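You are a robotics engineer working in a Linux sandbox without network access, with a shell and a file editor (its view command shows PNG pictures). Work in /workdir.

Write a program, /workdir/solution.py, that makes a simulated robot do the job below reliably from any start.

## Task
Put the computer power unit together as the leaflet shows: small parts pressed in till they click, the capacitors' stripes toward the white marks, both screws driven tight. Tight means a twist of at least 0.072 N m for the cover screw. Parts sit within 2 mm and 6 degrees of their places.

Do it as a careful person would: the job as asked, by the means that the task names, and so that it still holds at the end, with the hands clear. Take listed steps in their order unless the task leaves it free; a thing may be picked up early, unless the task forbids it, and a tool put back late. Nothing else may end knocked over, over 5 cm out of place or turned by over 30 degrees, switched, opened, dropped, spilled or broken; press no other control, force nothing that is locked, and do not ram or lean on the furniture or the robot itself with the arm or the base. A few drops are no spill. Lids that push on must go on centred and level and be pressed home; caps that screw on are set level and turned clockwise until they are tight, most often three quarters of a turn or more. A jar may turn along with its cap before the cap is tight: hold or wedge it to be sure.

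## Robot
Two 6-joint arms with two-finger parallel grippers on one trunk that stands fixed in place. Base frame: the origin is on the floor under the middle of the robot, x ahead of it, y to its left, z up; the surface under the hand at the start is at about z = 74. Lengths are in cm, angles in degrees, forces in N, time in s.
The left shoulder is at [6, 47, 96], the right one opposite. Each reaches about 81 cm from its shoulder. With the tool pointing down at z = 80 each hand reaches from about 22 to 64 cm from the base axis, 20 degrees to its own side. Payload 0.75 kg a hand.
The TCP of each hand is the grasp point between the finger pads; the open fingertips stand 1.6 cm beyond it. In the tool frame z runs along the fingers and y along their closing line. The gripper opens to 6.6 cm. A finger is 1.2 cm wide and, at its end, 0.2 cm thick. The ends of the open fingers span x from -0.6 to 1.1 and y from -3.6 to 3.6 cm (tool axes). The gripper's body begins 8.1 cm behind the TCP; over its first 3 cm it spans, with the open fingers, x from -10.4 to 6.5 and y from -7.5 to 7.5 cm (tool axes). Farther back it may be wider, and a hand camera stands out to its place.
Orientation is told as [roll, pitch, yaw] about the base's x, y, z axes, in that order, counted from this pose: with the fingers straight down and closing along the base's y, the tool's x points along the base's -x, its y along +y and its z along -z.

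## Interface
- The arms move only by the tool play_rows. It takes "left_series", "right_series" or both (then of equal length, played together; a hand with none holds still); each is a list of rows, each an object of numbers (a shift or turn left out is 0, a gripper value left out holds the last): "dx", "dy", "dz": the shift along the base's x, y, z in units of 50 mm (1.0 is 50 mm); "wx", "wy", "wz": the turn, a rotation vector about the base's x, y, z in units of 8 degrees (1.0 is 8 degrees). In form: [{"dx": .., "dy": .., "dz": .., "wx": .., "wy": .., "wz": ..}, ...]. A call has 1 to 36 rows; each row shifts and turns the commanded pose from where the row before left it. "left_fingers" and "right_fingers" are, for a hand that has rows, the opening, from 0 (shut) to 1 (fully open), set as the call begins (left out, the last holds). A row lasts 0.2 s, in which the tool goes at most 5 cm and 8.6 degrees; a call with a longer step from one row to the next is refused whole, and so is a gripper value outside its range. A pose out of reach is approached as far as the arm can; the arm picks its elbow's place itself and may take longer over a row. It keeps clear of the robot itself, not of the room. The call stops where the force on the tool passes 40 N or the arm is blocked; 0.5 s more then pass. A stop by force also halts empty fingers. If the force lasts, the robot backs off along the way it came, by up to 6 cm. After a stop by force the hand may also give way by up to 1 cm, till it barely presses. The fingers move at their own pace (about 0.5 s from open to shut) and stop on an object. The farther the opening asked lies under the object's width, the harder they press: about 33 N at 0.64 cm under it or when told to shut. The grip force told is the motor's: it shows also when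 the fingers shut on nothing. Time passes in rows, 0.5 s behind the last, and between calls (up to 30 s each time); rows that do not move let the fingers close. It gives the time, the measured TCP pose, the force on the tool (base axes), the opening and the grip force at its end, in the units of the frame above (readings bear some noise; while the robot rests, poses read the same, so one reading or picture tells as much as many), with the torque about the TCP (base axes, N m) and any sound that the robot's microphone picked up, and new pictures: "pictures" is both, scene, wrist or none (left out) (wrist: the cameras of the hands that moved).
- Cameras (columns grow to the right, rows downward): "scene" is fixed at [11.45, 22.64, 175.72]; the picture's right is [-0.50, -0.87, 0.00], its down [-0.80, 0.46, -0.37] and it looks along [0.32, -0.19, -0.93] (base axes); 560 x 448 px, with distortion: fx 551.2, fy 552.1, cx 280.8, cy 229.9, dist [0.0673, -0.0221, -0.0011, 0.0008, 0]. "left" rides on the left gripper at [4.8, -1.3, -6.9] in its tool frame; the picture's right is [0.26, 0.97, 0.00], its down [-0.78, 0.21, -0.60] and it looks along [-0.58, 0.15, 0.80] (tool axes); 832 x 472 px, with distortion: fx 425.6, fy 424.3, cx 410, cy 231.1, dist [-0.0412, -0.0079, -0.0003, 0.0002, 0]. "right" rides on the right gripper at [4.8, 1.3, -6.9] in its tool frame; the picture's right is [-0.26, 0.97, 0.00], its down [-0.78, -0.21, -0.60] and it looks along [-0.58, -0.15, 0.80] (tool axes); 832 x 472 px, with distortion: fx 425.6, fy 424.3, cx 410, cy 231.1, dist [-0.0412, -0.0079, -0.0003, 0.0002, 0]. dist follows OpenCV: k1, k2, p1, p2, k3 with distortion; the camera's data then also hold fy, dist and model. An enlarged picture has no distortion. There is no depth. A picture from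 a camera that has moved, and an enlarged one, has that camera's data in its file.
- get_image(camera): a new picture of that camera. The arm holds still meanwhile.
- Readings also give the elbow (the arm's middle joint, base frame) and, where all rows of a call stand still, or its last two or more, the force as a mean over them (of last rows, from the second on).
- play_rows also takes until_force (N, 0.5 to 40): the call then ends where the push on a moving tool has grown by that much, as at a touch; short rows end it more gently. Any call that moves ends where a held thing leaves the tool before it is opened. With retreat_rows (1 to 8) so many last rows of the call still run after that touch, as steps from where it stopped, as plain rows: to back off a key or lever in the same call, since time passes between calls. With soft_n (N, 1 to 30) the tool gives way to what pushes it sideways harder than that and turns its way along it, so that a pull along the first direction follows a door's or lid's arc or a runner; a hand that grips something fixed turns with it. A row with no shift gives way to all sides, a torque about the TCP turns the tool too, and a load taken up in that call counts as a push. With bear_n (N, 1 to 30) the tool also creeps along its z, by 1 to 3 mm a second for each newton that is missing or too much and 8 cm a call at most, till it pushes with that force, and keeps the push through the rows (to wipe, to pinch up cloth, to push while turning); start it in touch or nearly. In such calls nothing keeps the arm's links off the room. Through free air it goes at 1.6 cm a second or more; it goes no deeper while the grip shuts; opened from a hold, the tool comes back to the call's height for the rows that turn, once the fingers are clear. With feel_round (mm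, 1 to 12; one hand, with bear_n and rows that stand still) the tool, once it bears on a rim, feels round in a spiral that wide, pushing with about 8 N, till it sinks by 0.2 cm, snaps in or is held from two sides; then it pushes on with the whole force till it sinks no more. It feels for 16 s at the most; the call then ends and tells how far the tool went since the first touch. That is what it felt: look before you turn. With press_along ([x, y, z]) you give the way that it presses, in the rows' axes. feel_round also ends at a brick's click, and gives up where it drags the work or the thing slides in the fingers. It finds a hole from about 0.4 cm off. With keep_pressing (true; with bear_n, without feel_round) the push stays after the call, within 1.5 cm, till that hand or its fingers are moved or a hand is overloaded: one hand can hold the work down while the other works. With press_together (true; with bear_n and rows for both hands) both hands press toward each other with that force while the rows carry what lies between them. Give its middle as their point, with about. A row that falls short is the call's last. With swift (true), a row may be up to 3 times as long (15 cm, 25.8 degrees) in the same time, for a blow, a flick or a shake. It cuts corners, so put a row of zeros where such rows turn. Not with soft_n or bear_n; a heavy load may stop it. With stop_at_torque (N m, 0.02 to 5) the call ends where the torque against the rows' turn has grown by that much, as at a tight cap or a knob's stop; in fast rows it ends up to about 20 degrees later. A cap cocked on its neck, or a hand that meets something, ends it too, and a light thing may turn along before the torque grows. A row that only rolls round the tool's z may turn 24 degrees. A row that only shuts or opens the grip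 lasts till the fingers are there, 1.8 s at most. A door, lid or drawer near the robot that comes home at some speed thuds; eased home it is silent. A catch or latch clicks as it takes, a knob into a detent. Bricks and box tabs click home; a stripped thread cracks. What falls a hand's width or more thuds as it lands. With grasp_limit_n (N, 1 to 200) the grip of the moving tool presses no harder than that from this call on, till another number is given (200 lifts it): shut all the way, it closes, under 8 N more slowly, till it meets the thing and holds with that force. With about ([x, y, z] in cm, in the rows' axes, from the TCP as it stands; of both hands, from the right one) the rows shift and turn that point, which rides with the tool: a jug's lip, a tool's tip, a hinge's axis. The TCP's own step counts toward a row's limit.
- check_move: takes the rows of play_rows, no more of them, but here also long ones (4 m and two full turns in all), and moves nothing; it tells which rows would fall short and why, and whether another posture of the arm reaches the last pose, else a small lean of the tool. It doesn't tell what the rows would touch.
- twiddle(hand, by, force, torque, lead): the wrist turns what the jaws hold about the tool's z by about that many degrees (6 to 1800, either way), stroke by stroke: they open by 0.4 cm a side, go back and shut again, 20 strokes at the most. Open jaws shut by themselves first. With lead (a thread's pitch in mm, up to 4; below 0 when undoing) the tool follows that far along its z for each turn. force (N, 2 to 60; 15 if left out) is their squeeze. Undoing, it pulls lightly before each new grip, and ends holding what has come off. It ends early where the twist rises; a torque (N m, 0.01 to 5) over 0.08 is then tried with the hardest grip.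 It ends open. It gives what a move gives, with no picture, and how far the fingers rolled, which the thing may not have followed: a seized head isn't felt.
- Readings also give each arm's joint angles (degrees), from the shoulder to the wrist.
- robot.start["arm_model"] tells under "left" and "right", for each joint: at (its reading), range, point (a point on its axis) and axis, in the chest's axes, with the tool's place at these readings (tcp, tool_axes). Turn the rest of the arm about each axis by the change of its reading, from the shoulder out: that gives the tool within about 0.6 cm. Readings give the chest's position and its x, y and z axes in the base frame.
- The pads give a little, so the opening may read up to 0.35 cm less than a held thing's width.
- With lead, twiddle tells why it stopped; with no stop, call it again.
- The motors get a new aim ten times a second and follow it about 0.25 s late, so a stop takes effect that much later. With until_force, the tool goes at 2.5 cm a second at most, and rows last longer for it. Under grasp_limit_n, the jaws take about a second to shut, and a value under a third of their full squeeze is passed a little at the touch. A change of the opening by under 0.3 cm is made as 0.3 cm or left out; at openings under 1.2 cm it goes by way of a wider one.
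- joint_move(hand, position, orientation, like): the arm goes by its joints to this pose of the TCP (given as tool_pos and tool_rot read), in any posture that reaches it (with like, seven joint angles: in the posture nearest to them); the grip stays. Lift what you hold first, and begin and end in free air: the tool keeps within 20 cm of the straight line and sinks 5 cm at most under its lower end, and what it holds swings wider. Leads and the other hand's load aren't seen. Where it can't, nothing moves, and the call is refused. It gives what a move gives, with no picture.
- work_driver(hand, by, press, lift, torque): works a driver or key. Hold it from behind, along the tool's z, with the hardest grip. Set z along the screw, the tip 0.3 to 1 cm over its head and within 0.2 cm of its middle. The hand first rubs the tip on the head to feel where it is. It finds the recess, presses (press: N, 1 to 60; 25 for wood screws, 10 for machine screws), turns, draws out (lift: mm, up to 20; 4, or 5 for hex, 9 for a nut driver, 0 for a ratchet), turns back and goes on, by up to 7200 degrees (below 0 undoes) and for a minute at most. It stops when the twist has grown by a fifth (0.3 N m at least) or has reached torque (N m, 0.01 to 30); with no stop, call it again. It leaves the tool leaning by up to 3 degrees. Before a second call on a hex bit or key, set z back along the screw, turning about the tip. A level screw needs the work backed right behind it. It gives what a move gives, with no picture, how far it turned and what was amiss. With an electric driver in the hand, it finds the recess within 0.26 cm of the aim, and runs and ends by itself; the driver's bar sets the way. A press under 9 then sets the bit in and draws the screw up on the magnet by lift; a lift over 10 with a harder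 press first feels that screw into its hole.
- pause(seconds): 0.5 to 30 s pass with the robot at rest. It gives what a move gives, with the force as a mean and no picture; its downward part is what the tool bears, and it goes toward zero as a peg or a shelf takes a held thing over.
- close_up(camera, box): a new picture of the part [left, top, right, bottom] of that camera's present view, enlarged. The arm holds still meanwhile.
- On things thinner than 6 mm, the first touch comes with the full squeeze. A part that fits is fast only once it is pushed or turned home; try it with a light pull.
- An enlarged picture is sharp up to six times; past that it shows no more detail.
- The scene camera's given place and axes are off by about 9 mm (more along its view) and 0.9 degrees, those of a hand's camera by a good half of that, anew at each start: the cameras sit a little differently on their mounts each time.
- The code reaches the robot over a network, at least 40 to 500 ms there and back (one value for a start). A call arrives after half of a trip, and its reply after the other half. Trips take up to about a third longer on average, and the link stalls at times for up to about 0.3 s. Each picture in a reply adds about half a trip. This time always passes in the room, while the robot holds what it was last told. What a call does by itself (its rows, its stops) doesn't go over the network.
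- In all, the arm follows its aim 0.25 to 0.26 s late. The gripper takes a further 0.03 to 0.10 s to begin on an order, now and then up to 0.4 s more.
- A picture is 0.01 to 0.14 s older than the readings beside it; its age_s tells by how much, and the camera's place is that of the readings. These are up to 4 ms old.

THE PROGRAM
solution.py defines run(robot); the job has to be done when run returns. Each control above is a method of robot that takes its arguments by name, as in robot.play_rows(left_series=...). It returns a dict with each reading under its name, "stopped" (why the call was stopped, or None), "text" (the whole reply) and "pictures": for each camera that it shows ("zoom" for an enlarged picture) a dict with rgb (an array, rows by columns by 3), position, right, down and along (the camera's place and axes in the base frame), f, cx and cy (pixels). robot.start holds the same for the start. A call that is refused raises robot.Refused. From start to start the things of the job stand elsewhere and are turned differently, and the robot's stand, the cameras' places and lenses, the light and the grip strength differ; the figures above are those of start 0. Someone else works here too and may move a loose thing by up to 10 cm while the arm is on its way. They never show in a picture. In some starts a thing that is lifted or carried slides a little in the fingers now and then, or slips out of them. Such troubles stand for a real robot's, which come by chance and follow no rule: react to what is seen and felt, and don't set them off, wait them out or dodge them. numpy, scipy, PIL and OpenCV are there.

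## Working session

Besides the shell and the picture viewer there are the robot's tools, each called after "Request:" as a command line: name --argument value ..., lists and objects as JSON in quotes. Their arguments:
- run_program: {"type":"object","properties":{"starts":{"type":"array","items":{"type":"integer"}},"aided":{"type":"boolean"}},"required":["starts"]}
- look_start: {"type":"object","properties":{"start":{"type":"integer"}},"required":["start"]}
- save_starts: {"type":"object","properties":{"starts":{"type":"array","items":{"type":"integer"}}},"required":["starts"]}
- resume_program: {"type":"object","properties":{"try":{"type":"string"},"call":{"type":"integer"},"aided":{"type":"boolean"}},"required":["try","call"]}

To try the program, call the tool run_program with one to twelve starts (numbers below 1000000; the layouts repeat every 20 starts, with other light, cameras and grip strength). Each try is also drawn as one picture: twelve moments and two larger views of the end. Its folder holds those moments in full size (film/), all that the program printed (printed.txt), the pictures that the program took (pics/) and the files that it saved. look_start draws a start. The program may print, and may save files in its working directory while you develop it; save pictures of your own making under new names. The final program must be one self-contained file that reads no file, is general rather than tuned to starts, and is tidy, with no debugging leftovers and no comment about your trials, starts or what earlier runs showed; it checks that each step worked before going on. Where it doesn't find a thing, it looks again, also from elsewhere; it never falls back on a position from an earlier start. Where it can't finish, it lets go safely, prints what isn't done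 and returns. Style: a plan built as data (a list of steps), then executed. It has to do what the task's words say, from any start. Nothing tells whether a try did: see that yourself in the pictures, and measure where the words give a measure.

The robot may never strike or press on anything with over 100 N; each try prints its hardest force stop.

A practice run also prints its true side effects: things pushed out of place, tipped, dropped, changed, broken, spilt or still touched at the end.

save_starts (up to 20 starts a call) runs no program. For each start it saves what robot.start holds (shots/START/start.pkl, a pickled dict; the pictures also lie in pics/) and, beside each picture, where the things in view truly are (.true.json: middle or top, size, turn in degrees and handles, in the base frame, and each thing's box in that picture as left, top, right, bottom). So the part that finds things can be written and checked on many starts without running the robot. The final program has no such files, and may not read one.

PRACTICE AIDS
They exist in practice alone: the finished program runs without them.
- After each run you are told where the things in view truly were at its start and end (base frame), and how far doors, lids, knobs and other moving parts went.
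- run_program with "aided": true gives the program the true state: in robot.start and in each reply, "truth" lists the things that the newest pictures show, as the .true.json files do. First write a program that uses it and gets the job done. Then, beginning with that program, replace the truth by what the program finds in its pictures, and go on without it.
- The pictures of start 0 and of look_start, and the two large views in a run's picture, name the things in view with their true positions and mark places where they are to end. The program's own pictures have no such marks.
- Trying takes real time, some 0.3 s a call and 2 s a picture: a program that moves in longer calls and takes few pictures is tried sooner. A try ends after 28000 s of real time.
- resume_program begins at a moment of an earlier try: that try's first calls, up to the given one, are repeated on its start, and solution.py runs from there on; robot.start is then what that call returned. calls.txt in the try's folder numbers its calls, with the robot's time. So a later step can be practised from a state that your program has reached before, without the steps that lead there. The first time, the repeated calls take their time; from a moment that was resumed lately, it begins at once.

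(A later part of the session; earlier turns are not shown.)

```bash
cd /workdir; cat /tmp/a.py; cat src/k_handling.py
```

```text
exec(open('/workdir/dev/t.py').read())
R,S=scene_mid('065_start129',484)
name='capacitor 2'; fitting=PLAN[7][-1]
goals=S.pose_of('board')@free_seats(S,name,fitting); here=S.pose_of(name); grasps=grasps_of('capacitor',here); lift=gates_of(fitting)[0][2]+1.5
print(short(goals[0]),short(S.pose_of('board')),short(S.pose_of('case')),len(grasps))
for k in S.beliefs: print(k,short(S.pose_of(k)))
start=costs_for_both(S,here[None],grasps)[0]; ends=costs_for_both(S,goals,grasps,lift,without=[name],added=[(MESHES['capacitor'],goals[0])])[0]
print(start.min(),np.isfinite(start).sum(),ends.min(),np.isfinite(ends).sum(),(start+ends).min())
for a in S.arms.values():
    tools=goals[0]@np.array([g.tool for g in grasps]); j=a.joints_for(tools); st=strain(j); st2=strain(a.joints_for(tools+lift*np.outer(np.r_[Z,0],(0,0,0,1))))
    T=S.terrain(a,without=[name],added=[(MESHES['capacitor'],goals[0])]); ok=np.isfinite(st+st2)
    print(a.side,a.ends()[0][:3,3],ok.sum(),(T.forearm_clearance(a,j[ok])>=0).sum() if ok.any() else 0)
    o=hand_outline(2.14+0.7); 
    if ok.any():
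        c=T.clearance(tools[ok],o,-1); idx=np.flatnonzero(ok)
        for k in np.argsort(-c)[:8]:
            i=idx[k]; pts=carry(tools[i],o[:,:3]); r=T.room(pts,o[:,3].astype(int)-1); w=np.argmin(r)
            print('  %.2f'%c[k],short(tools[i]),np.round(j[i]),'%.1f'%(st[i]+st2[i]),o[w],pts[w])
print(MARGINS)
# ---------------------------------------------------------------- handling

# A part rides on parent at one of the seats. Its foot gets there by way of the gates, which are shifts from the seat.
# It is held up at the height rim if it misses its way in, and sinks below the height inside if it finds it.
# It is let go at the height drop, and pressed with up to force: at its top by the fingertips where the grip does not
# do, or else rocked in. One that does not snap sits right within its slack, sideways and upwards.
# One that is watched is seen from the side by the other hand's camera as it goes in.
Fitting = namedtuple('Fitting', 'parent seats rim inside gates drop force top snaps slack watched',
                     defaults=((), 0.0, 0, None, False, (0.35, 0.45), False))
CARD_HOLDER = Fitting('world', [HELD_READY['card'][0]], rim=1.6, inside=0.9, drop=0.2)
FINGER_FRICTION, STRIPE_SLACK = 30, 3.5
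# Where the way in is felt for: along the camera's line of sight, which is least sure, and across it.
PROBES = 0.16 * np.array([(0, 0), (0, 0), (1, 0), (-1, 0), (0, 1), (0, -1), (2, 0), (-2, 0), (1, 1),
                          (-1, -1), (1, -1), (-1, 1)])


def gates_of(fitting):
    return np.array([*fitting.gates, (0, 0, fitting.rim + 0.45)])


def miss_of(name, seat, place):
    """How far a part is from a seat; a big one counts as high as its tilt lifts its edge."""
    miss, kind = gap(seat, place), kind_of(name)
    return miss[:3] + is_big(kind) * 0.7 * MESHES[kind].radius * math.radians(norm(miss[3:5])) * Z


def is_home(scene, name, seat):
    """Whether a small part is seen to be right down in a seat on the supply board."""
    miss = gap(scene.pose_of('board') @ seat, scene.pose_of(name))
    return bool(norm(miss[:2]) < 0.3 and miss[2] < 0.2 and norm(miss[3:]) < 5)


def misturn(scene, name, place):
    """How far a capacitor has to be turned for its stripe to face the mark; other parts are squared by their seats."""
    return gap(scene.pose_of(name), place)[5] if kind_of(name) == 'capacitor' else 0.0


class Hold:
    """A part in a hand, from taking it up to letting it go."""

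    def __init__(self, scene, arm, name, grasp):
        self.scene, self.arm, self.name, self.grasp = scene, arm, name, grasp
        self.rest, self.pinch = scene.pose_of(name), carry(inverse(grasp.tool), grasp.point)

    def in_hand(self):
        return self.scene.beliefs[self.name].mean

    def tool_for(self, place, shift=(0, 0, 0)):
        """The pose of the hand that brings the part to a place."""
        return shifted(place, shift) @ inverse(self.in_hand())

    def as_held(self):
        """The grasp as it has turned out."""
        return self.grasp._replace(tool=inverse(self.in_hand()), span=self.arm.gape())

    def grips(self):
        """Whether the fingers stand as far apart as they do round the part."""
        return max(self.grasp.width - 0.45, 0.08) < self.arm.opening < self.grasp.span + 0.25

    def doubt(self, in_hand, scale):
        """How far the part may have slid between the fingers, mostly up or down, and turned about their pinch."""
        to_origin, slide = lever(in_hand[:3, 3] - self.pinch), np.r_[0.09 * self.arm.tool()[2, :3] * (1, 0, 1), 0, 0, 0]
        spread = spread_of(0.02, 0.03, 0.02, 0.7, 3.0, 0.7) + np.outer(slide, slide)
        return scale**2 * to_origin @ spread @ to_origin.T

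    def widest_opening(self, tool):
        """How far the fingers can open round the part without touching what stands next to it."""
        terrain, least = self.scene.terrain(self.arm), min(self.grasp.span + 2 * LEAST_PLAY, FULL_OPENING)
        for opening in np.arange(roomy_opening(self.grasp), least, -0.2):
            outline = hand_outline(opening)
            if terrain.clearance(tool[None], outline - np.outer(outline[:, 3] == 0, (0, 0, 0.16, 0)), 1)[0] > 0:
                return opening
        return least

    def see(self, around=(), wide=False, shift=0.7):
        """Look at the part and at what lies around its goal, allowing that it has shifted so much in the hand."""
        scene, arm, name = self.scene, self.arm, self.name
        if not self.grips():
            raise Trouble(f'the {name} has slipped')
        scene.loosen(name, self.doubt(self.in_hand(), shift))
        around, down = np.vstack([scene.outline_of(name, 0.5), *around]), -unit(arm.tool()[2, :3] * (1, 0, 1))
        slid = [shifted(self.in_hand(), depth * down) for depth in (0.35, 0.7) if name in TALL_PARTS]
        rivals = [Belief(name, arm.side, place, self.doubt(place, 1.2)) for place in slid]
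        return scene.look(arm, around, wide, name, 0.55 if shift < 1 else 1.0, rivals).support(name)[0]

    def grip(self):
        """Close the fingers on the part where it rests."""
        scene, arm, name, grasp, pinch = self.scene, self.arm, self.name, self.grasp, self.pinch

        def goal(height):
            return shifted(scene.pose_of(name) @ grasp.tool, height * Z)

        opening = self.widest_opening(goal(0))
        travel(scene, arm, goal(3.5), opening)
        see_resting(scene, arm, name)
        glide(arm, goal(1.4))
        trim(arm, goal(1.1), pinch, 0.15, 0.45)
        see_resting(scene, arm, name, False)
        trim(arm, goal(-tip_error(arm, goal(0), pinch)[2]), pinch, 0.08)
        trim(arm, goal(0), pinch, 0.1, 0.12)
        arm.set_opening(0.0, 5)
        if not self.grips():
            arm.set_opening(opening, 4)
            glide(arm, goal(3.5))
            scene.lose_track(name)
            raise Trouble(f'the fingers did not close on the {name}')
        before = inverse(arm.tool()) @ scene.pose_of(name)
        squared = 1.0 if arm.opening < grasp.width + 0.15 else 0.4
        rotation = turn(squared * np.degrees(np.cross(before[:3, :3] @ grasp.axis, Y))) @ before[:3, :3]
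        in_hand = pose(carry(before, grasp.point) * (1, 0, 1) - rotation @ grasp.point, rotation)
        doubt = self.doubt(in_hand, 0.7) + spread_of(0.05, 0, 0.05, 0, 0, 0)
        scene.beliefs[name] = Belief(name, arm.side, in_hand, doubt * (1 + 4 * (grasp.span - grasp.width))**2)
        scene.hold, scene.taken_from[name] = self, self.rest

    def pick(self):
        """Take the part and lift it clear of its place; tells whether it is seen to sit in the fingers as meant."""
        self.grip()
        if not glide(self.arm, shifted(self.arm.tool(), 3.0 * Z)):
            raise Trouble(f'the {self.name} does not come up')
        return self.see() > 0.42 and norm(self.slide()[:3]) < 0.6

    def let_go(self, parent):
        """Open the fingers where the part now rests, and raise them clear of it."""
        self.scene.put(self.name, parent, self.scene.pose_of(self.name), (0.1, 0.1, 0.1, 2, 2, 2))
        self.scene.hold = None
        self.arm.set_opening(self.widest_opening(self.arm.tool()), 4)
        glide(self.arm, shifted(self.arm.tool(), 3.0 * Z))

    def set_down(self, place):
        """Rest the part on the bench."""
        scene, arm, name, pinch = self.scene, self.arm, self.name, self.pinch
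        travel(scene, arm, self.tool_for(place, 2.0 * Z))
        self.see(wide=True)
        glide(arm, self.tool_for(place, 0.7 * Z))
        trim(arm, self.tool_for(place, 0.5 * Z), pinch, 0.3, 0.3)
        step = tip_error(arm, self.tool_for(place, -0.15 * Z), pinch) * (0, 0, 1, 1, 1, 1)
        inch(arm, step, pinch, True, 4, touching=True)
        self.let_go('world')
        scene.put(name, 'world', shifted(place, (scene.pose_of(name) - place)[:3, 3] * (1, 1, 0)),
                  resting_doubt(kind_of(name)))
        see_resting(scene, arm, name)

    def slide(self):
        """How far the fingers are from where they were to be on the part."""
        return gap(self.grasp.tool @ pose(self.pinch), self.as_held().tool @ pose(self.pinch))

    def has_slid(self, place):
        """Whether the part sits so askew in the fingers that the hand has no room to bring it to a place."""
        if norm(self.slide()[:3]) < 0.25 and norm(self.slide()[3:]) < 6:
            return False
        return np.isinf(grasp_costs(self.arm, self.scene.terrain(self.arm), place[None], [self.as_held()], 1.0)[0, 0])

    def is_stuck(self):
        """Try the part with a light pull: whether the supply board comes along with it."""
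        scene, arm, name = self.scene, self.arm, self.name

        def height():
            self.see([scene.outline_of(name, 3.0)], shift=0.2)
            return (inverse(scene.pose_of('board')) @ scene.pose_of(name))[2, 3]

        before, start, beliefs = height(), arm.tool(), dict(scene.beliefs)
        trim(arm, shifted(start, 0.45 * Z), self.pinch, 0.25, 0.1)
        scene.loosen('board', spread_of(0.05, 0.05, 0.3, 2, 2, 0.3))
        risen = height() - before
        scene.beliefs = beliefs
        touch_down(arm, start, self.pinch)
        return risen < 0.18

    def rock_in(self, seat):
        """Press a part that hangs up at one end aslant, first towards its low end, till it is fast or comes free."""
        scene, arm, name = self.scene, self.arm, self.name
        for force in (25, 30, 30):
            self.see([scene.outline_of(name, 1.5)], shift=3.0)
            along = unit(np.cross(arm.tool()[:3, 1], Z))
            for sign in np.copysign(1, along @ scene.pose_of(name)[:3, 2]) * np.array([1, -1]):
                press(arm, self.pinch, force, sign * along)
            if arm.clicked or not self.is_stuck():
                return
            arm.clicked = is_home(scene, name, seat)
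            if arm.clicked:
                return

    def square_up(self, place):
        """Turn a capacitor in its ring till its stripe faces the mark; tells whether the part is fit to be pressed."""
        scene, arm, name = self.scene, self.arm, self.name
        for _ in range(3):
            if arm.clicked or not 2 < abs(misturn(scene, name, place)) < 8:
                break
            inch(arm, np.r_[0, 0, 0, 0, 0, misturn(scene, name, place)], self.in_hand()[:3, 3], False)
            self.see([scene.outline_of(name, 1.5, place)])
        return abs(misturn(scene, name, place)) < STRIPE_SLACK

    def insert(self, seat, fitting):
        """Take the part through its gates, feel for its way in, press it and let go."""
        scene, arm, name = self.scene, self.arm, self.name

        def place():
            return scene.pose_of(fitting.parent) @ seat

        def goal(shift):
            return self.tool_for(place(), shift)

        def is_seen(wide=False, shift=0.7):
            around = [scene.outline_of(name, 2.5 if fitting.watched else 1.5, place())]
            return self.see(around, wide, shift) > 0.5 or is_big(kind_of(name)) or self.see(around, True, 3.0) > 0.42

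        def check(wide=False):
            if not is_seen(wide):
                raise Trouble(f'the {name} has turned in the fingers')

        def foot():
            return self.in_hand()[:3, 3]

        def miss():
            return miss_of(name, place(), scene.pose_of(name))

        def is_inside(shift):
            if not arm.clicked:
                is_seen(shift=shift)
            return arm.clicked or norm((miss() - aim)[:2]) < fitting.slack[0] and miss()[2] < inside

        gates, aim, inside = gates_of(fitting), np.zeros(3), fitting.inside
        travel(scene, arm, goal(gates[0] + 1.5 * Z))
        check(True)
        if fitting.watched:
            call_helper(scene, arm, goal(fitting.rim * Z), place()[:3, 3] + fitting.rim * Z)
            check()
        ray = unit(scene.pose_of(name)[:3, 3] - (arm.tool() @ arm.mount)[:3, 3])
        for probe in np.c_[PROBES, np.zeros(len(PROBES))] @ turn(heading(ray) * Z).T:
            if self.has_slid(shifted(place(), fitting.drop * Z)):
                raise Trouble(f'the {name} has slid in the fingers')
            for gate in gates + aim + probe:
                glide(arm, goal(gate))
                trim(arm, goal(gate), foot(), 0.15)
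                check()
                trim(arm, goal(gate), foot(), 0.05, 0.25)
            guided = fitting.rim - fitting.drop > 2 and touch_down(arm, goal((fitting.rim - 0.7) * Z), foot())
            if guided:
                glide(arm, goal((fitting.drop + 0.7) * Z), 0.3)
            touch_down(arm, goal((fitting.drop - 0.25) * Z), foot())
            if guided and miss()[2] < inside or is_inside(0.7):
                if fitting.drop:
                    inch(arm, np.r_[0.08 * Z, 0, 0, 0], self.pinch, True)
                    break
                if self.square_up(place()):
                    press(arm, self.pinch, min(fitting.force, FINGER_FRICTION))
                if fitting.snaps and not fitting.top and not arm.clicked:
                    self.rock_in(seat)
                if arm.clicked or not fitting.snaps or fitting.top and is_inside(3.0) and self.square_up(place()):
                    break
            elif abs(miss()[2] - fitting.rim) < 0.45 and not scene.helpers:
                # The part stands on the rim. What its height is seen wrong by tells the error along the line of sight.
                aim = np.clip((miss()[2] - fitting.rim) * np.r_[ray[:2] * ray[2] / (ray[2]**2 + 0.04), 1], -0.35, 0.35)
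                inside = max(inside, miss()[2] - (fitting.rim - fitting.inside) / 2 - 0.04)
            gates, inside = gates[-1:], max(inside, min(inside + 0.03, fitting.inside + 0.15))
            glide(arm, shifted(arm.tool(), max(gates[0, 2] + aim[2] - miss()[2], 0.5) * Z))
        else:
            raise Trouble(f'the {name} does not go in')
        self.let_go(fitting.parent)
        scene.put(name, fitting.parent, place(), (0.1, 0.1, 0.1 + 0.15 * fitting.drop, 1, 1, 1))

    def has_lost(self):
        """Whether the part has slipped out of the fingers."""
        self.arm.set_opening(0.0)
        if self.arm.opening < 0.08:
            self.scene.hold = None
        return self.scene.hold is None

    def put_aside(self, spared=()):
        """Put the part where it is easily taken again, away from spots to be spared, or note that it slipped out."""
        scene, arm, name = self.scene, self.arm, self.name
        if self.has_lost():
            scene.forget(name)
            scene.dropped.add(name)
            return
        self.grasp = self.as_held()._replace(width=arm.gape())
        if name == 'card' and is_upright(self.rest):
            self.insert(CARD_HOLDER.seats[0], CARD_HOLDER)
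            return
        if name == 'board' and not spared:
            self.set_down(HELD_READY['board'][0])
            return
        ground = scene.terrain(arm, added=[(ELBOW_ROOM, pose(spot)) for spot in spared])
        places = staging_places(kind_of(name), ground, steady_rests(kind_of(name), self.rest) or [np.eye(4)])
        terrain = scene.terrain(arm)
        costs = np.min([grasp_costs(arm, terrain, pose(height * Z) @ places, [self.grasp], 3.0)[:, 0] + 10 * height
                        for height in (0.4, 0.8, 1.3)], 0)
        costs += 0.03 * np.linalg.norm(places[:, :3, 3] - arm.tool()[:3, 3], axis=1)
        best = np.argsort(costs)[:24]
        costs = costs[best] + np.minimum(handiness(scene, name, places[best]), 10)
        for place in places[best[np.argsort(costs)[:np.isfinite(costs).sum()]]]:
            if arm.may_reach(arm.joints_for(self.tool_for(place))):
                with shunning(arm, self.tool_for(place)):
                    self.set_down(place)
                return
        raise Trouble(f'there is no place to put the {name} down')

    def abandon(self):
        """Lower the part onto whatever is under it, and let go."""
        scene, arm = self.scene, self.arm
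        points = np.vstack([carry(scene.pose_of(self.name), MESHES[kind_of(self.name)].points),
                            carry(arm.tool(), hand_outline(arm.opening)[:, :3])])
        glide(arm, shifted(arm.tool(), -max(scene.terrain(arm).room(points, 0).min(), 0) * Z))
        self.let_go('world')


def push_home(scene, name, spot, force):
    """Press on a spot of a part with shut fingertips; returns the arm that did."""
    place, parent = scene.beliefs[name].mean, scene.beliefs[name].parent
    arms, tools = list(scene.arms.values()), poses_with(FINGERTIP, carry(scene.pose_of(name), spot) + 0.3 * Z)
    leans = np.degrees(np.arccos(-tools[:, 2, 2]))
    costs = [stance_costs(arm, scene.terrain(arm), tools, 0.0, 3.0) + (leans / 25)**2 for arm in arms]
    side, best = np.unravel_index(np.argmin(costs), np.shape(costs))
    if np.isinf(costs[side][best]):
        raise Trouble(f'no fingertip reaches the top of the {name}')

    def goal(height):
        top = carry(scene.pose_of(name), spot)
        top[2] = max(top[2], carry(scene.pose_of(parent) @ place, spot)[2])
        return poses_with(FINGERTIP, top + height * Z)[best]

    arm = arms[side]
    travel(scene, arm, goal(2.0), 2.5)
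    see_resting(scene, arm, name)
    if abs(misturn(scene, name, scene.pose_of(parent) @ place)) > STRIPE_SLACK + 1:
        raise Trouble(f'the {name} has turned in its ring')
    arm.set_opening(0.0)
    glide(arm, goal(0.9))
    trim(arm, goal(0.7), FINGERTIP, 0.12, 0.3)
    touch_down(arm, goal(-0.7), FINGERTIP)
    press(arm, FINGERTIP, force)
    glide(arm, goal(3.0))
    arm.set_opening(3.0)
    return arm


def free_seats(scene, name, fitting):
    """The seats that no other part of the kind has taken."""
    taken = [belief.mean for other, belief in scene.beliefs.items()
             if other != name and kind_of(other) == kind_of(name) and belief.parent == fitting.parent]
    return np.array([seat for seat in fitting.seats if all(norm((seat - place)[:2, 3]) > 1 for place in taken)])


def nearest_seat(scene, name, fitting):
    """The place in the world of the seat that a part is closest to."""
    places = scene.pose_of(fitting.parent) @ np.array(fitting.seats)
    return min(places, key=lambda place: norm(gap(place, scene.pose_of(name)) * (9, 9, 9, 1, 1, 1)))


def is_seated(scene, name, fitting):
    """Whether a part is believed to be in one of its seats."""
    seat, place = nearest_seat(scene, name, fitting), scene.pose_of(name)
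    miss = miss_of(name, seat, place)
    return norm(miss[:2]) < fitting.slack[0] and miss[2] < fitting.slack[1] and norm(gap(seat, place)[3:]) < 15


def sits_right(scene, arm, name, fitting):
    """Whether a hand that is over a part sees it in one of its seats, if need be from a second place."""
    scene.loosen(name, NUDGED)
    share = scene.look(arm, scene.outline_of(name, 2.0), True, name).support(name)[0]
    if share < 0.52 or not is_seated(scene, name, fitting):
        slants = [Z + 0.7 * way for way in (X, -X, Y, -Y)]
        see_resting(scene, go_and_see(scene, scene.arms.values(), top_of(scene, name), 20, slants) or arm, name)
    return is_seated(scene, name, fitting)


def is_fast(scene, name, move, seat):
    """Whether a part whose click was not heard is home all the same, and holds against a light pull."""
    hold = Hold(scene, move.arm, name, move.grasp)
    hold.grip()
    fast = hold.is_stuck() and is_home(scene, name, seat)
    hold.let_go('board')
    return fast


def persist(scene, attempt, *arguments):
    """Repeat an attempt till it tells that it is done; after a setback, empty the hand and start over."""
    setbacks = []
    for count in range(20):
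        try:
            if scene.hold and count:
                scene.hold.put_aside()
            if attempt(scene, *arguments):
                return
        except Trouble as trouble:
            print(f'Setback: {trouble}.')
            scene.loosen('case', spread_of(0.1, 0.1, 0, 0, 0, 0.7))
            setbacks.append(str(trouble))
            if setbacks.count(str(trouble)) > 3:
                raise
    raise Trouble('it takes too many moves')


def hands_empty(scene):
    return scene.hold is None


def take_up(scene, name, move):
    hold = Hold(scene, move.arm, name, move.grasp)
    with shunning(move.arm, hold.rest @ move.grasp.tool):
        hold.pick()
    return hold


@contextlib.contextmanager
def shunning(arm, tool):
    """If what is done here goes wrong, other poses of the hand are preferred from now on."""
    try:
        yield
    except Trouble:
        arm.failed_poses.append(tool)
        raise


def free_up(scene, names):
    """Take up a part that would be hard to get at once the unit is shut; tells whether none is left that can be."""
    for name in names:
        if name not in scene.beliefs:
            find(scene, name)
        if handiness(scene, name, [scene.pose_of(name)])[0] > CRAMPED:
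            find(scene, name)
            move = plan_fetch(scene, name)
            if move:
                take_up(scene, name, move)
                return False
    return True


def make_room(scene, name):
    """Move a loose part away that keeps the hands from this one."""
    def distance(other):
        return norm((top_of(scene, other) - here[:3, 3])[:2]) - MESHES[kind_of(other)].radius

    here = scene.pose_of(name)
    grasps = grasps_of(kind_of(name), here) + grasps_of(kind_of(name), here, True)
    loose = [other for other in PARTS
             if other != name and other in scene.beliefs and scene.beliefs[other].parent == 'world']
    for other in sorted(loose, key=distance)[:3]:
        in_the_way = np.isfinite(costs_for_both(scene, here[None], grasps, without=[other])).any()
        move = in_the_way and plan_fetch(scene, other)
        if move:
            take_up(scene, other, move).put_aside([here[:3, 3]])
            return
    raise Trouble(f'no hand can take the {name}')


def move_on(scene, name, fitting):
    """Move a part to its seat, or to the bench where one grasp cannot do it; tells whether it is seated."""
    goals = pose(fitting.drop * Z) @ scene.pose_of(fitting.parent) @ free_seats(scene, name, fitting)
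    move = plan_move(scene, name, goals, gates_of(fitting)[0][2] + 1.5 - fitting.drop)
    if not move:
        move = plan_fetch(scene, name)
        if move:
            take_up(scene, name, move)
        else:
            make_room(scene, name)
        return False
    seat = inverse(scene.pose_of(fitting.parent)) @ shifted(move.target, -fitting.drop * Z)
    hold, arm = take_up(scene, name, move), move.arm
    for other in scene.arms.values():
        other.clicked = False
    with shunning(arm, move.target @ move.grasp.tool):
        if not move.final:
            hold.set_down(move.target)
            return False
        hold.insert(seat, fitting)
    if fitting.top and not arm.clicked:
        arm = push_home(scene, name, fitting.top, fitting.force)
    if fitting.snaps and not arm.clicked and not is_fast(scene, name, move, seat):
        raise Trouble(f'the {name} has not clicked')
    if not fitting.snaps and not sits_right(scene, arm, name, fitting):
        raise Trouble(f'the {name} does not sit right')
    return True


def install(scene, name, fitting):
    """Find a part and bring it a move closer to its seat; tells whether it is seated."""
    find(scene, name)
    if kind_of(name) in ('fan', 'capacitor'):
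        examine(scene, name)
    if (fitting.snaps or not is_seated(scene, name, fitting)) and not move_on(scene, name, fitting):
        return False
    tilt = 2 / MESHES[kind_of(name)].radius
    scene.put(name, fitting.parent, nearest_seat(scene, name, fitting), (0.05, 0.05, 0.03, tilt, tilt, tilt))
    return True
```

```bash
cd /workdir; cat src/f_terrain.py; cat src/j_moving.py; cat src/m_plan.py
```

```text
# ---------------------------------------------------------------- keeping clear

MARGINS = np.array([0.1, 0.2, 0.4, 0.8, 1.5, 2.5, 4.5])
TABLE_LEVEL, SIDE_WALL = -1.2, 64.0


def lattice(xs, ys, zs, spacing):
    """Points on the faces of a box."""
    axes = [np.linspace(a, b, int(math.ceil((b - a) / spacing)) + 1) for a, b in (xs, ys, zs)]
    points = corners(*axes)
    return points[((points == points.min(0)) | (points == points.max(0))).any(1)]


def finger_outline():
    """Points on the finger of the +y side, with the grade of margin that each needs."""
    points = []
    for z in (1.6, 1.25, 0.9, 0.45, 0.0, -0.6, -1.2, -2.0, -2.8, -3.6):
        part = (1.6 - z) / 5.2
        for x in np.linspace(-0.2 - 1.8 * part, 0.8 + 1.2 * part, 3 + int(3 * part)):
            points += [(x, y, z, 0 if z > -0.1 else 1) for y in (0.5 * part, 0.16 + 2.25 * part)]
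    knuckle = lattice((-2.8, 2.8), (0.55, 3.2), (-7.0, -4.5), 1.4)
    return np.vstack([points, np.c_[knuckle, np.full(len(knuckle), 2)]])


FINGER = finger_outline()
PALM = np.vstack([np.c_[points, np.full(len(points), grade)] for points, grade in (
    (lattice((-3.1, 3.1), (-7.5, 7.5), (-9.6, -7.2), 1.6), 3),
    (lattice((3.1, 6.5), (-2.6, 2.6), (-9.6, -6.9), 1.8), 3),
    (lattice((-2.1, 2.1), (-2.1, 2.1), (-2.3, 0), 1.5) @ turn(-25 * Y) + (-8.25, 0, -10.4), 3),
    (lattice((-3.0, 3.0), (-3.0, 3.0), (-22.0, -10.0), 3.0), 4))])


def hand_outline(opening):
    finger = FINGER + (0, opening / 2, 0, 0)
    return np.vstack([finger, finger * (1, -1, 1, 1), PALM])


def surface_points(mesh, count):
    """Points strewn evenly over a mesh, the face of each, and the area that each stands for."""
    a, b, c = (mesh.points[mesh.faces[:, k]] for k in range(3))
    areas = np.cumsum(np.linalg.norm(np.cross(b - a, c - a), axis=1) / 2)
    face = np.searchsorted(areas, (np.arange(count) + 0.5) / count * areas[-1])
    u, v = np.sqrt(np.arange(count) * 0.7549 % 1)[:, None], (np.arange(count) * 0.5698 % 1)[:, None]
    return a[face] * (1 - u) + b[face] * u * (1 - v) + c[face] * u * v, face, areas[-1] / count


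class Terrain:
    """How high things stand over each spot. What clears it may also rise straight up."""

    CELL, CORNER, SHAPE = 0.1, np.array([-40.0, -60.0]), (800, 1200)

    def __init__(self, things):
        heights = np.full(self.SHAPE, TABLE_LEVEL, np.float32)
        tops = np.vstack([carry(place, mesh.points)[mesh.faces[mesh.normals @ place[2, :3] > -0.01]]
                          for mesh, place in things])
        outlines = np.rint((tops[..., 1::-1] - self.CORNER[::-1]) / self.CELL * 16).astype(np.int32)
        levels = tops[..., 2].max(1)
        for k in np.argsort(levels):
            cv2.fillConvexPoly(heights, outlines[k], float(levels[k]), shift=4)
        self.heights, self.grown = heights, np.empty((len(MARGINS), *self.SHAPE), np.float32)
        reached = 0
        for grade, margin in enumerate(MARGINS):
            for reached in range(reached + 1, round(margin / self.CELL) + 1):
                shape = cv2.MORPH_CROSS if reached % 2 else cv2.MORPH_RECT
                heights = cv2.dilate(heights, cv2.getStructuringElement(shape, (3, 3)))
            self.grown[grade] = heights + 0.8 * margin

    def cells(self, points):
        cells = np.clip((points[..., :2] - self.CORNER) / self.CELL + 0.5, 0, np.subtract(self.SHAPE, 1)).astype(int)
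        return cells[..., 0], cells[..., 1]

    def room(self, points, grades):
        """How far each point lies over the terrain grown by the margin of its grade."""
        return points[..., 2] - self.grown[(np.clip(grades, 0, len(MARGINS) - 1), *self.cells(points))]

    def clearance(self, tools, outline, extra=0):
        """The least room of an outline, for each of a stack of poses."""
        points = outline[:, :3] @ np.swapaxes(tools[:, :3, :3], 1, 2) + tools[:, None, :3, 3]
        return self.room(points, outline[:, 3].astype(int) + extra).min(1)

    def forearm_clearance(self, arm, joints):
        """For each of a stack of postures, the forearm's least room over the terrain and off the wall."""
        swing, upper = np.radians(arm.kinematics.sense * joints[:, 0]), np.radians(joints[:, 1] + UPPER_ARM_BEND)
        lower = np.radians(joints[:, 1] + joints[:, 2])
        along = np.linspace(0.0, FOREARM, 8)
        out = UPPER_ARM * np.sin(upper)[:, None] + np.sin(lower)[:, None] * along
        up = UPPER_ARM * np.cos(upper)[:, None] + np.cos(lower)[:, None] * along
        points = np.stack([out * np.cos(swing)[:, None], out * np.sin(swing)[:, None], up - 2.0], -1)
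        points = carry(arm.ends()[0], points + arm.kinematics.shoulder)
        return np.minimum(self.room(points, 6), SIDE_WALL - 11 - points[..., 1]).min(1)

    def in_sight(self, eyes, target):
        """Whether the target can be seen from each of these places."""
        rays = eyes - target
        steps = np.arange(1.0, 20.0, 0.2)[:, None, None] * rays / np.linalg.norm(rays, axis=1, keepdims=True) + target
        return (steps[..., 2] > self.heights[self.cells(steps)]).all(0)


def strain(joints):
    """How awkward postures are; infinite where the arm cannot hold them or steer well."""
    with np.errstate(invalid='ignore'):
        slack = np.minimum(joints - JOINT_LOW, JOINT_HIGH - joints).min(-1)
        stretch = joints[..., 2] - UPPER_ARM_BEND
        usable = (slack > 3) & (stretch > 14) & (joints[..., 4] > 12)
        cost = (np.maximum(35 - stretch, 0) / 20)**2 + (np.maximum(24 - stretch, 0) / 3.5)**2
        cost += (joints[..., 3] / 150)**2
        cost += (np.maximum(15 - slack, 0) / 12)**2 + (np.maximum(30 - joints[..., 4], 0) / 18)**2
    return np.where(usable, cost, np.inf)


def eased(count):
    return (1 - np.cos(np.linspace(0, np.pi, count + 1)[1:])) / 2


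def straight(arm, start, end, pace=1.0):
    """Joint angles along the straight line between two poses, a row apart."""
    step = gap(start, end)
    count = int(1.6 * max(norm(step[:3]) / pace, norm(step[3:]) / (3 * pace))) + 1
    return arm.joints_for(np.array([nudged(start, step * part) for part in eased(count)]))


def arch(start, end, rise):
    """Joint angles from one posture to another, with the shoulder raised on the way."""
    count = int(1.6 * max(np.abs((end - start) * (2.2, 2.2, 1.5, 1, 1, 0.7)).max() / 9, rise / 3)) + 2
    parts = eased(count)
    path = start + parts[:, None] * (end - start)
    lift = rise * 2 * np.sqrt(parts * (1 - parts))
    path[:, 1] -= lift
    path[:, 4] = np.clip(path[:, 4] + lift * np.cos(np.radians(path[:, 3])), 5, JOINT_HIGH[4] - 3)
    return path


def way_to(arm, goal, terrain, outline):
    """Joint angles that lead to a pose: straight up, over everything, and straight down.

    Where the arm does not reach high enough for that, the hand leans as it rises.
    """
    def stairs(tool, margin, lean):
        lifts = np.array([0.0, 1.5, 3.0, 5.0, 7.0, 9.0, 12.0, 15.0, 18.0, 22.0])
        across = np.cross(Z, unit(tool[:3, 3] - carry(arm.ends()[0], arm.kinematics.shoulder)))
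        tools = np.array([nudged(tool, lift * np.r_[Z, lean * across]) for lift in lifts])
        joints = arm.joints_for(tools)
        fine = (joints[:, 2] > UPPER_ARM_BEND + 12) & (joints > JOINT_LOW).all(1) & (joints < JOINT_HIGH).all(1)
        fine = (fine | (lifts == 0)) & np.isfinite(joints).all(1) & (terrain.clearance(tools, outline, margin) > 0)
        steps = list(zip(lifts[fine], tools[fine], joints[fine]))
        return steps[:3] + steps[:2:-3]

    start = arm.tool()
    for leans, (near, far) in itertools.product([(0, 0), (-0.7, 0), (0, -0.7)],
                                                [(2, 3), (2, 2), (1, 2), (1, 1), (0, 1), (0, 0)]):
        choices = [(up[0] + down[0] + 0.7 * rise, up, down, rise) for up in stairs(start, near, leans[0])
                   for down in stairs(goal, near, leans[1]) for rise in (0, 4, 8, 13, 19, 27)]
        for _, up, down, rise in sorted(choices, key=lambda choice: choice[0]):
            path = arch(up[2], down[2], rise)
            dense = np.linspace(np.vstack([up[2], path[:-1]]), path, 3, endpoint=False).reshape(-1, 6)
            tools = np.array([arm.tool(joints) for joints in dense])
            away = np.minimum(*[np.linalg.norm(tools[:, :3, 3] - end[1][:3, 3], axis=1) for end in (up, down)]) > 4
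            if (terrain.clearance(tools, outline, near).min() > -0.1 and terrain.forearm_clearance(arm, dense).min() > 0
                    and (terrain.clearance(tools, outline, far)[away] > 0).all()):
                return [*(straight(arm, start, up[1]) if up[0] else ()), *path,
                        *(straight(arm, down[1], goal) if down[0] else ())]
    return None
# ---------------------------------------------------------------- moving

PARKED = pose((28, 48, 110), tool_rotation(0))


def for_side(tool, side):
    """A pose of the left hand in the base frame, mirrored where it is for the right one."""
    mirror = np.diag([1, SIDES[side], 1, 1])
    return mirror @ tool @ mirror


def swing_high(arm, tool):
    """Go to a pose in the base frame that lies high over the table, before anything is known."""
    raised = arm.kinematics.backward(shifted(arm.reading, max(0.0, 106 - arm.reading[2, 3]) * Z))
    raised = raised if np.isfinite(raised).all() else arm.joints - (0, 10, 0, 0, 0, 0)
    if not arm.follow([*arch(arm.joints, raised, 0),
                       *arch(raised, arm.kinematics.backward(for_side(tool, arm.side)), 3)]):
        raise Trouble(f'the {arm.side} arm cannot move freely')


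def is_parked(arm):
    return norm(gap(arm.reading, for_side(PARKED, arm.side))[:3]) < 8


def room_for(arm):
    """The room that has to be left to an arm while it is at the bench."""
    return [] if is_parked(arm) else [(ELBOW_ROOM, pose(point)) for point in arm.spine()]


def carry_to(scene, arm, goal, opening=None):
    """Take a hand, and what it holds, to a pose by a way that is clear."""
    outline, hold, scene.helpers = hand_outline(arm.opening), scene.hold, []
    if opening is not None:
        outline = np.vstack([outline, hand_outline(opening)[:2 * len(FINGER)]])
    if hold and hold.arm is arm:
        mesh = MESHES[kind_of(hold.name)]
        points = carry(hold.in_hand(), surface_points(mesh, int(45 * mesh.radius))[0])
        outline = np.vstack([outline, np.c_[points, np.ones(len(points))]])
    path = way_to(arm, goal, scene.terrain(arm, added=room_for(scene.other(arm))), outline)
    if path is None:
        raise Trouble(f'the {arm.side} hand finds no clear way')
    fingers = {} if opening is None else {arm.side + '_fingers': min(opening / FULL_OPENING, 1.0)}
    stretching = np.flatnonzero(np.diff([joints[2] < 50 for joints in path], prepend=arm.joints[2] < 50))
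    for leg in np.split(path, stretching[:1]):
        if len(leg) and not arm.follow(list(leg), **fingers):
            raise Trouble(f'the {arm.side} hand was stopped on its way')


def park(scene, arm):
    if not is_parked(arm):
        carry_to(scene, arm, arm.ends()[0] @ for_side(PARKED, arm.side))


def travel(scene, arm, goal, opening=None):
    """Take a hand to a pose once the other hand has left the bench."""
    park(scene, scene.other(arm))
    carry_to(scene, arm, goal, opening)


def tip_error(arm, goal, point):
    """The step that is left to the goal, for a point given in the tool's axes."""
    return gap(arm.tool() @ pose(point), goal @ pose(point))


def glide(arm, goal, pace=0.5):
    """Move the hand straight to a pose nearby; tells whether nothing stopped it."""
    return arm.follow(straight(arm, arm.tool(), goal, pace))


def inch(arm, step, point, shoulder, rows=1, **options):
    """Make a small step with the wrist, which is finest, and with the shoulder if told; the other joints stay stuck."""
    used, weights = [1, 3, 4, 5][not shoulder:], np.array([1, 1, 1 if shoulder else 0.1, 0.02, 0.02, 0.05])
    effect, change = lever(arm.tool()[:3, :3] @ point) @ arm.jacobian(), np.zeros(6)
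    change[used] = np.linalg.lstsq(effect[:, used] * weights[:, None], step * weights, rcond=None)[0]
    return arm.follow([arm.joints + change * (k + 1) / rows for k in range(rows)], fine=True, **options)


def lower(arm, goal, point, rows=4):
    """Let a point of the hand down to a goal that it may touch something on the way to."""
    return inch(arm, tip_error(arm, goal, point), point, True, rows, touching=True)


def trim(arm, goal, point, tolerance, height=0.25):
    """Bring a point of the hand to its goal, within tolerances sideways and in height, or till it touches."""
    for _ in range(10):
        error = tip_error(arm, goal, point)
        if norm(error[:2]) > 0.6 or abs(error[2]) > 1.5 or norm(error[3:]) > 2.0:
            free = glide(arm, goal)
        elif norm(error[:2]) > tolerance or abs(error[2]) > height:
            free = inch(arm, 0.85 * error, point, abs(error[2]) > height, 1 + int(abs(error[2]) / 0.3))
        else:
            break
        if not free:
            glide(arm, shifted(arm.tool(), 1.0 * Z))
            raise Trouble(f'the {arm.side} hand was stopped short of its goal')
        if arm.force[2] > 15:
            arm.play([arm.joints] * 2)
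            break


def bearing(arm, point, push, joints=None):
    """The lead of the joints that makes a point of the hand push with a force."""
    effect = lever(arm.tool(joints)[:3, :3] @ point) @ arm.jacobian(joints)
    return np.degrees(push @ effect[:3]) / 100 / STIFFNESS


def touch_down(arm, goal, point):
    """Let a point of the hand straight down in short steps till it bears on something.

    A step that stalls is followed by a plain push. That is taken back in the end, since a snap
    is heard only while the arm is being driven. Tells whether the point got as low as a goal first.
    """
    goal = shifted(arm.tool(), tip_error(arm, goal, point)[2] * Z)
    left, force = tip_error(arm, goal, point), 0.0
    while left[2] < -0.05 and force <= 5.0:
        step = np.r_[np.clip(left[:2], -0.1, 0.1), 0 if force else np.clip(left[2], -0.25, -0.15), 0, 0, 0]
        inch(arm, step, point, not force, touching=True, pushes=bearing(arm, point, -force * Z)[None])
        before, left = left, tip_error(arm, goal, point)
        force = 0.0 if left[2] - before[2] > 0.09 else force + 2.5
    arm.follow([arm.joints], True, bearing(arm, point, 3 * Z)[None])
    return left[2] > -0.15


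def press(arm, point, most, aside=None):
    """Push down with a point of the hand, harder and harder, till a snap is heard.

    The wrist is kept from yielding, unless the push is to slant some way aside.
    The robot stops a push at 40 N, so the hardest ones are short.
    """
    start, lead, stiffening = arm.joints, arm.lead - arm.push, np.zeros(6)
    for force in (5, 10, 15, 20, 25, 30, 42, 54):
        if force > most or arm.clicked or norm(tip_error(arm, arm.tool(start), point)[:2]) > 0.55:
            break
        resting, push = start + lead, -force * Z if aside is None else min(force, 12) * aside - force * Z
        pushing = resting + bearing(arm, point, push) + stiffening
        arm.play([pushing] * 3 if force <= 30 else [resting] * 3 + [pushing] * 2 + [resting])
        stiffening += (start - arm.joints) * (0, 0, 0, 1, 1, 0) * (force <= 30 and aside is None)
    arm.play([arm.joints + lead] * 2)
    arm.push = np.zeros(6)


# ---------------------------------------------------------------- looking round

OVERVIEWS = [pose((25, 20, 113), tool_rotation(-15, -10)), pose((30, 16, 112), tool_rotation(-5, -5))]
SURVEY_SPOTS = {'left': [(7, 30), (-8, 28), (10, 8), (-9, 6)], 'right': [(-9, -6), (10, -8), (9, -30), (-7, -22)]}
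PARTS = ['board', 'cover', 'fan', 'capacitor 1', 'capacitor 2', 'choke', 'card', 'fuse', 'screw 1', 'screw 2']
VIEW_ROTATIONS = np.array([tool_rotation(yaw, lean, roll) for yaw in range(-180, 180, 20)
                           for lean in (-36, -24, -12, 0, 12, 24, 36) for roll in (-15, 0, 15)])
NUDGED = spread_of(0.06, 0.06, 0.03, 0.7, 0.7, 1.5)


def poses_with(point, target):
    """Tool poses of many rotations that bring a point of the hand to a target."""
    tools = np.tile(np.eye(4), (len(VIEW_ROTATIONS), 1, 1))
    tools[:, :3, :3], tools[:, :3, 3] = VIEW_ROTATIONS, target - VIEW_ROTATIONS @ point
    return tools


def viewpoints(scene, arm, target, distance, slants, added=()):
    """For each slant, the handiest poses from which a hand's camera sees a point from about that way."""
    terrain, ray = scene.terrain(arm, added=added), unit(FINGERTIP - arm.mount[:3, 3])
    tools = poses_with(arm.mount[:3, 3] + distance * ray, target)
    joints = arm.joints_for(tools)
    cost = strain(joints) + 0.004 * np.abs(joints - arm.joints).sum(1)
    fine = np.flatnonzero(np.isfinite(cost))
    fine = fine[(terrain.clearance(tools[fine], hand_outline(FULL_OPENING), 3) > 0)
                & (terrain.forearm_clearance(arm, joints[fine]) > 0)]
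    tools = tools[fine]
    cost = cost[fine] + 12 * ~scene.terrain(arm, ['driver']).in_sight((tools @ arm.mount)[:, :3, 3], target)
    choices = []
    for slant in slants:
        total = cost + (np.degrees(np.arccos(np.clip(-tools[:, :3, :3] @ ray @ unit(slant), -1, 1))) / 18)**2
        choices += [(total[k], arm, tools[k]) for k in np.argsort(total)[:4]]
    return choices


def go_and_see(scene, arms, target, distance, slants=(Z,)):
    """Bring the handiest of these hands to where it sees a point; returns that arm, or None."""
    choices = [choice for arm in arms for choice in viewpoints(scene, arm, np.asarray(target, float), distance, slants)]
    for _, arm, tool in sorted(choices, key=lambda choice: choice[0]):
        if arm.may_reach(arm.joints_for(tool)):
            travel(scene, arm, tool, FULL_OPENING)
            return arm
    return None


def lookouts(scene, arm, target, rises):
    """Where a hand's camera sees a point that the other hand works at: cost, pose and the way from the point."""
    slants = [turn(SIDES[arm.side] * angle * Z) @ X + rise * Z for angle in range(45, 200, 22) for rise in rises]
    choices = [(cost + penalty, tool, unit((tool @ arm.mount)[:3, 3] - target))
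               for distance, penalty in ((28, 0), (38, 0), (48, 6))
               for cost, _, tool in viewpoints(scene, arm, target, distance, slants, room_for(scene.other(arm)))]
    return sorted(choices, key=lambda choice: choice[0])


def call_helper(scene, arm, tool, target):
    """Have the other camera join in the looks at a point, past a hand at a pose and between its fingers."""
    helper, outline = scene.other(arm), hand_outline(arm.opening)
    points, margins = carry(tool, outline[:, :3]) - target, MARGINS[outline[:, 3].astype(int) + 1]
    choices = [(cost + 15 * (abs(unit(way[:2]) @ tool[:2, 1]) - 0.65)**2 + 3 * way[2], place)
               for cost, place, way in lookouts(scene, helper, target, (0.6, 1.0))
               if (np.linalg.norm(np.cross(points, way), axis=1) > margins).all()]
    for _, place in sorted(choices, key=lambda choice: choice[0])[:12]:
        if helper.may_reach(helper.joints_for(place)):
            with contextlib.suppress(Trouble):
                carry_to(scene, helper, place, FULL_OPENING)
                helper.unsettle(0.2)
                scene.helpers = [helper] * int(scene.registered(scene.look(helper)))
                arm.unsettle(0.1)
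                return


def take_stock(scene, arm, fit):
    """Forget the loose parts that a wide view shows to be gone, and look in it for those that are missing."""
    if not scene.registered(fit):
        return
    for name in PARTS:
        share, count = fit.support(name)
        if count > 25 and share < 0.3 and scene.beliefs[name].parent == 'world':
            scene.forget(name)
    given_up = set()
    for name in PARTS:
        wanted = name not in scene.beliefs and kind_of(name) not in given_up
        if wanted and not spot_part(scene, arm, fit.views[0], name):
            given_up.add(kind_of(name))


def look_down(scene, arms, spot, distance=27, slant=Z):
    arm = go_and_see(scene, arms, spot, distance, [slant])
    if arm:
        take_stock(scene, arm, scene.look(arm))
    return arm


def get_bearings(scene):
    """Calibrate each hand's camera high over the bench, find the bench with it, and look the bench over."""
    swing_high(scene.arms['right'], PARKED)
    for arm in scene.arms.values():
        for tool in OVERVIEWS:
            swing_high(arm, tool)
            try:
                fit = scene.register(arm, scene.calibrate_camera(arm))
                break
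            except Trouble:
                if tool is OVERVIEWS[-1]:
                    raise
        take_stock(scene, arm, fit)
        for spot in SURVEY_SPOTS[arm.side]:
            look_down(scene, [arm], (*spot, 0))
        park(scene, arm)


def top_of(scene, name):
    """The middle of a part's top, where it is or was last seen."""
    place, mesh = scene.pose_of(name) if name in scene.beliefs else scene.last_seen[name], MESHES[kind_of(name)]
    return np.r_[carry(place, mesh.middle)[:2], carry(place, mesh.points)[:, 2].max() - 0.3]


def look_where_lost(scene, name):
    """Look from two sides at the spot under which a part was last seen."""
    terrain, spot, views = scene.terrain(scene.arms['left']), top_of(scene, name), []
    spot[2] = min(terrain.heights[terrain.cells(spot)] + 1.0, spot[2])
    reach, side = max(4.5, 1.2 * MESHES[kind_of(name)].radius), Z
    for _ in range(2):
        slants = [side] if side is Z else [side + 0.7 * way for way in (X, -X, Y, -Y)]
        arm = go_and_see(scene, scene.arms.values(), spot, 13 + 1.5 * reach, slants)
        if arm:
            fit = scene.look(arm, spot + corners(*[(-reach, reach)] * 2, [0]))
            views.append(fit.views[-1].pinned(scene.poses()))
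            side = unit(views[-1].mount[:3, 3] - spot)
    spot_fallen(scene, views, terrain, name)


def find(scene, name):
    """Make sure from above that a part is where it was; if it or a tall part has gone, search the bench."""
    def lost():
        return sorted({name, *TALL_PARTS} - set(scene.beliefs))

    for missing in lost():
        if missing in scene.taken_from:
            look_where_lost(scene, missing)
    near = top_of(scene, name) if name in scene.beliefs or name in scene.last_seen else np.zeros(3)
    near[2] = near[2] * (name in scene.beliefs)
    arm = look_down(scene, scene.arms.values(), near)
    if arm and name in scene.beliefs and norm(top_of(scene, name) - near) < 1 and not is_big(kind_of(name)):
        with contextlib.suppress(Trouble):
            see_resting(scene, arm, name, False)
    grid = ((-10, -1, 8, 17), range(-42, 43, 12)) if name in scene.dropped else ((-10, 1, 12), range(-32, 33, 13))
    spots = [top_of(scene, other) * (1, 1, 0) for other in lost() if other != name and other in scene.last_seen]
    spots += sorted(corners(*grid, [0]), key=lambda spot: norm(spot - near))
    for slant, spot in itertools.product((Z, Z + 0.5 * Y), spots):
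        if not lost():
            return
        look_down(scene, scene.arms.values(), spot, 25, slant)
    if lost():
        raise Trouble(f'the {lost()[0]} is not to be found')


def see_resting(scene, arm, name, wide=True):
    """Look at a part that lies free, and make sure that it is still there."""
    scene.loosen(name, NUDGED)
    fit = scene.look(arm, scene.outline_of(name, 2.0), wide, name)
    if fit.support(name)[0] < 0.5:
        scene.lose_track(name)
        raise Trouble(f'the {name} is not where it was')
    return fit


def examine(scene, name):
    """Look at the marked face of a fan or capacitor, to tell which way round it is."""
    face = scene.pose_of(name)[:3, 1 if name == 'fan' else 2]
    slants = [Z] if abs(face[2]) > 0.7 else [Z + face, Z - face]
    for distance in MESHES[kind_of(name)].radius + np.array([15, 19, 23]):
        arm = go_and_see(scene, scene.arms.values(), top_of(scene, name), distance, slants)
        views = see_resting(scene, arm, name).views if arm else None
        place = facing_shown(scene.poses(), views[-1], name) if arm else None
        if place is not None:
            scene.put(name, scene.beliefs[name].parent, place, (0.08, 0.08, 0.08, 2, 2, 2))
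            scene.adopt(arm, scene.fit(arm, views).refine(5, 4))
            return
    raise Trouble(f'no picture shows which way round the {name} is')
# ---------------------------------------------------------------- the plan


def spun(position, count):
    """Seats at one position, turned in so many even steps."""
    return [pose(position, turn(360 * k / count * Z)) for k in range(count)]


SCREWS = ['screw 1', 'screw 2']
SCREW_SEATS = [seat for sign in (1, -1)
               for seat in spun((sign * SCREW_HOLE[0], sign * SCREW_HOLE[1], COVER_TOP - 0.72), 24)]
SCREW_FITTING = Fitting('cover', SCREW_SEATS, rim=0.78, inside=0.22, drop=0.2, slack=(0.55, 0.35), watched=True)
BOARD_GATES = [(0, -0.5, 8.6), (0, -0.5, 6.2), (0, 0.45, 4.8), (0, 0.3, 2.5)]

PLAN = [
    ('look the bench over', get_bearings),
    ('have the screws within reach', persist, free_up, SCREWS),
    ('set the supply board on its pegs', persist, install, 'board',
     Fitting('case', spun(BOARD_SEAT, 1), rim=0.95, inside=0.5, gates=BOARD_GATES, force=15, slack=(0.4, 0.45))),
    ('press in the fuse', persist, install, 'fuse',
     Fitting('board', spun((*FUSE_CLIPS, 1.07), 1), rim=0.65, inside=0.52, force=30, snaps=True)),
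    ('press in the choke', persist, install, 'choke',
     Fitting('board', spun((*CHOKE_SOCKET, 0.08), 2), rim=0.55, inside=0.25, force=54, top=(0, 0, 3.31), snaps=True)),
    ('press in the control card', persist, install, 'card',
     Fitting('board', spun((*CARD_SLOT, 0.15), 1), rim=0.56, inside=0.36, force=42, top=(0, 0, 4.63), snaps=True)),
    ('press in the first capacitor', persist, install, 'capacitor 1',
     Fitting('board', spun((*RINGS[1], 0.08), 1), rim=0.42, inside=0.3, force=42, top=(0, 0, 4.0), snaps=True)),
    ('press in the second capacitor', persist, install, 'capacitor 2',
     Fitting('board', spun((*RINGS[0], 0.08), 1), rim=0.42, inside=0.3, force=42, top=(0, 0, 4.0), snaps=True)),
    ('slide in the fan', persist, install, 'fan',
     Fitting('case', spun((*FAN_SLOT, 0.25), 1), rim=4.8, inside=3.5, gates=[(0, 0.45, 8.7)], drop=2.2, force=20,
             top=(0, 0, 8.02), slack=(0.38, 0.8))),
    ('have the screws within reach still', persist, free_up, SCREWS),
    ('put on the cover', persist, install, 'cover',
     Fitting('case', spun(COVER_SEAT, 2), rim=0.8, inside=0.6, gates=[(0, 0, 8.3)], force=10, slack=(0.45, 0.45))),
    ('set the first screw in its hole and run it down', persist, screw_in, 'screw 1', SCREW_FITTING),
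    ('set the second screw in its hole and run it down', persist, screw_in, 'screw 2', SCREW_FITTING),
    ('drive the first screw tight', tighten, 'screw 1'),
    ('drive the second screw tight', tighten, 'screw 2'),
    ('put the driver back', persist, hands_empty),
]


def abandon_part(scene):
    if scene.hold:
        scene.hold.abandon()


def leave(scene):
    """Get the hands empty and clear of the work."""
    for step, *arguments in [(persist, hands_empty), (abandon_part,)] + [(park, arm) for arm in scene.arms.values()]:
        try:
            step(scene, *arguments)
        except Exception as trouble:
            print(f'Trouble in clearing the hands: {trouble}.')


def carry_out(scene, steps):
    for number, (title, step, *arguments) in enumerate(steps):
        try:
            step(scene, *arguments)
        except Exception as trouble:
            print(f'Could not {title}: {trouble}.')
            print('Not done:', '; '.join(step[0] for step in steps[number:]) + '.')
            break
        print(f'Done: {title}.')
    leave(scene)


def run(robot):
    carry_out(Scene(robot), PLAN)
```

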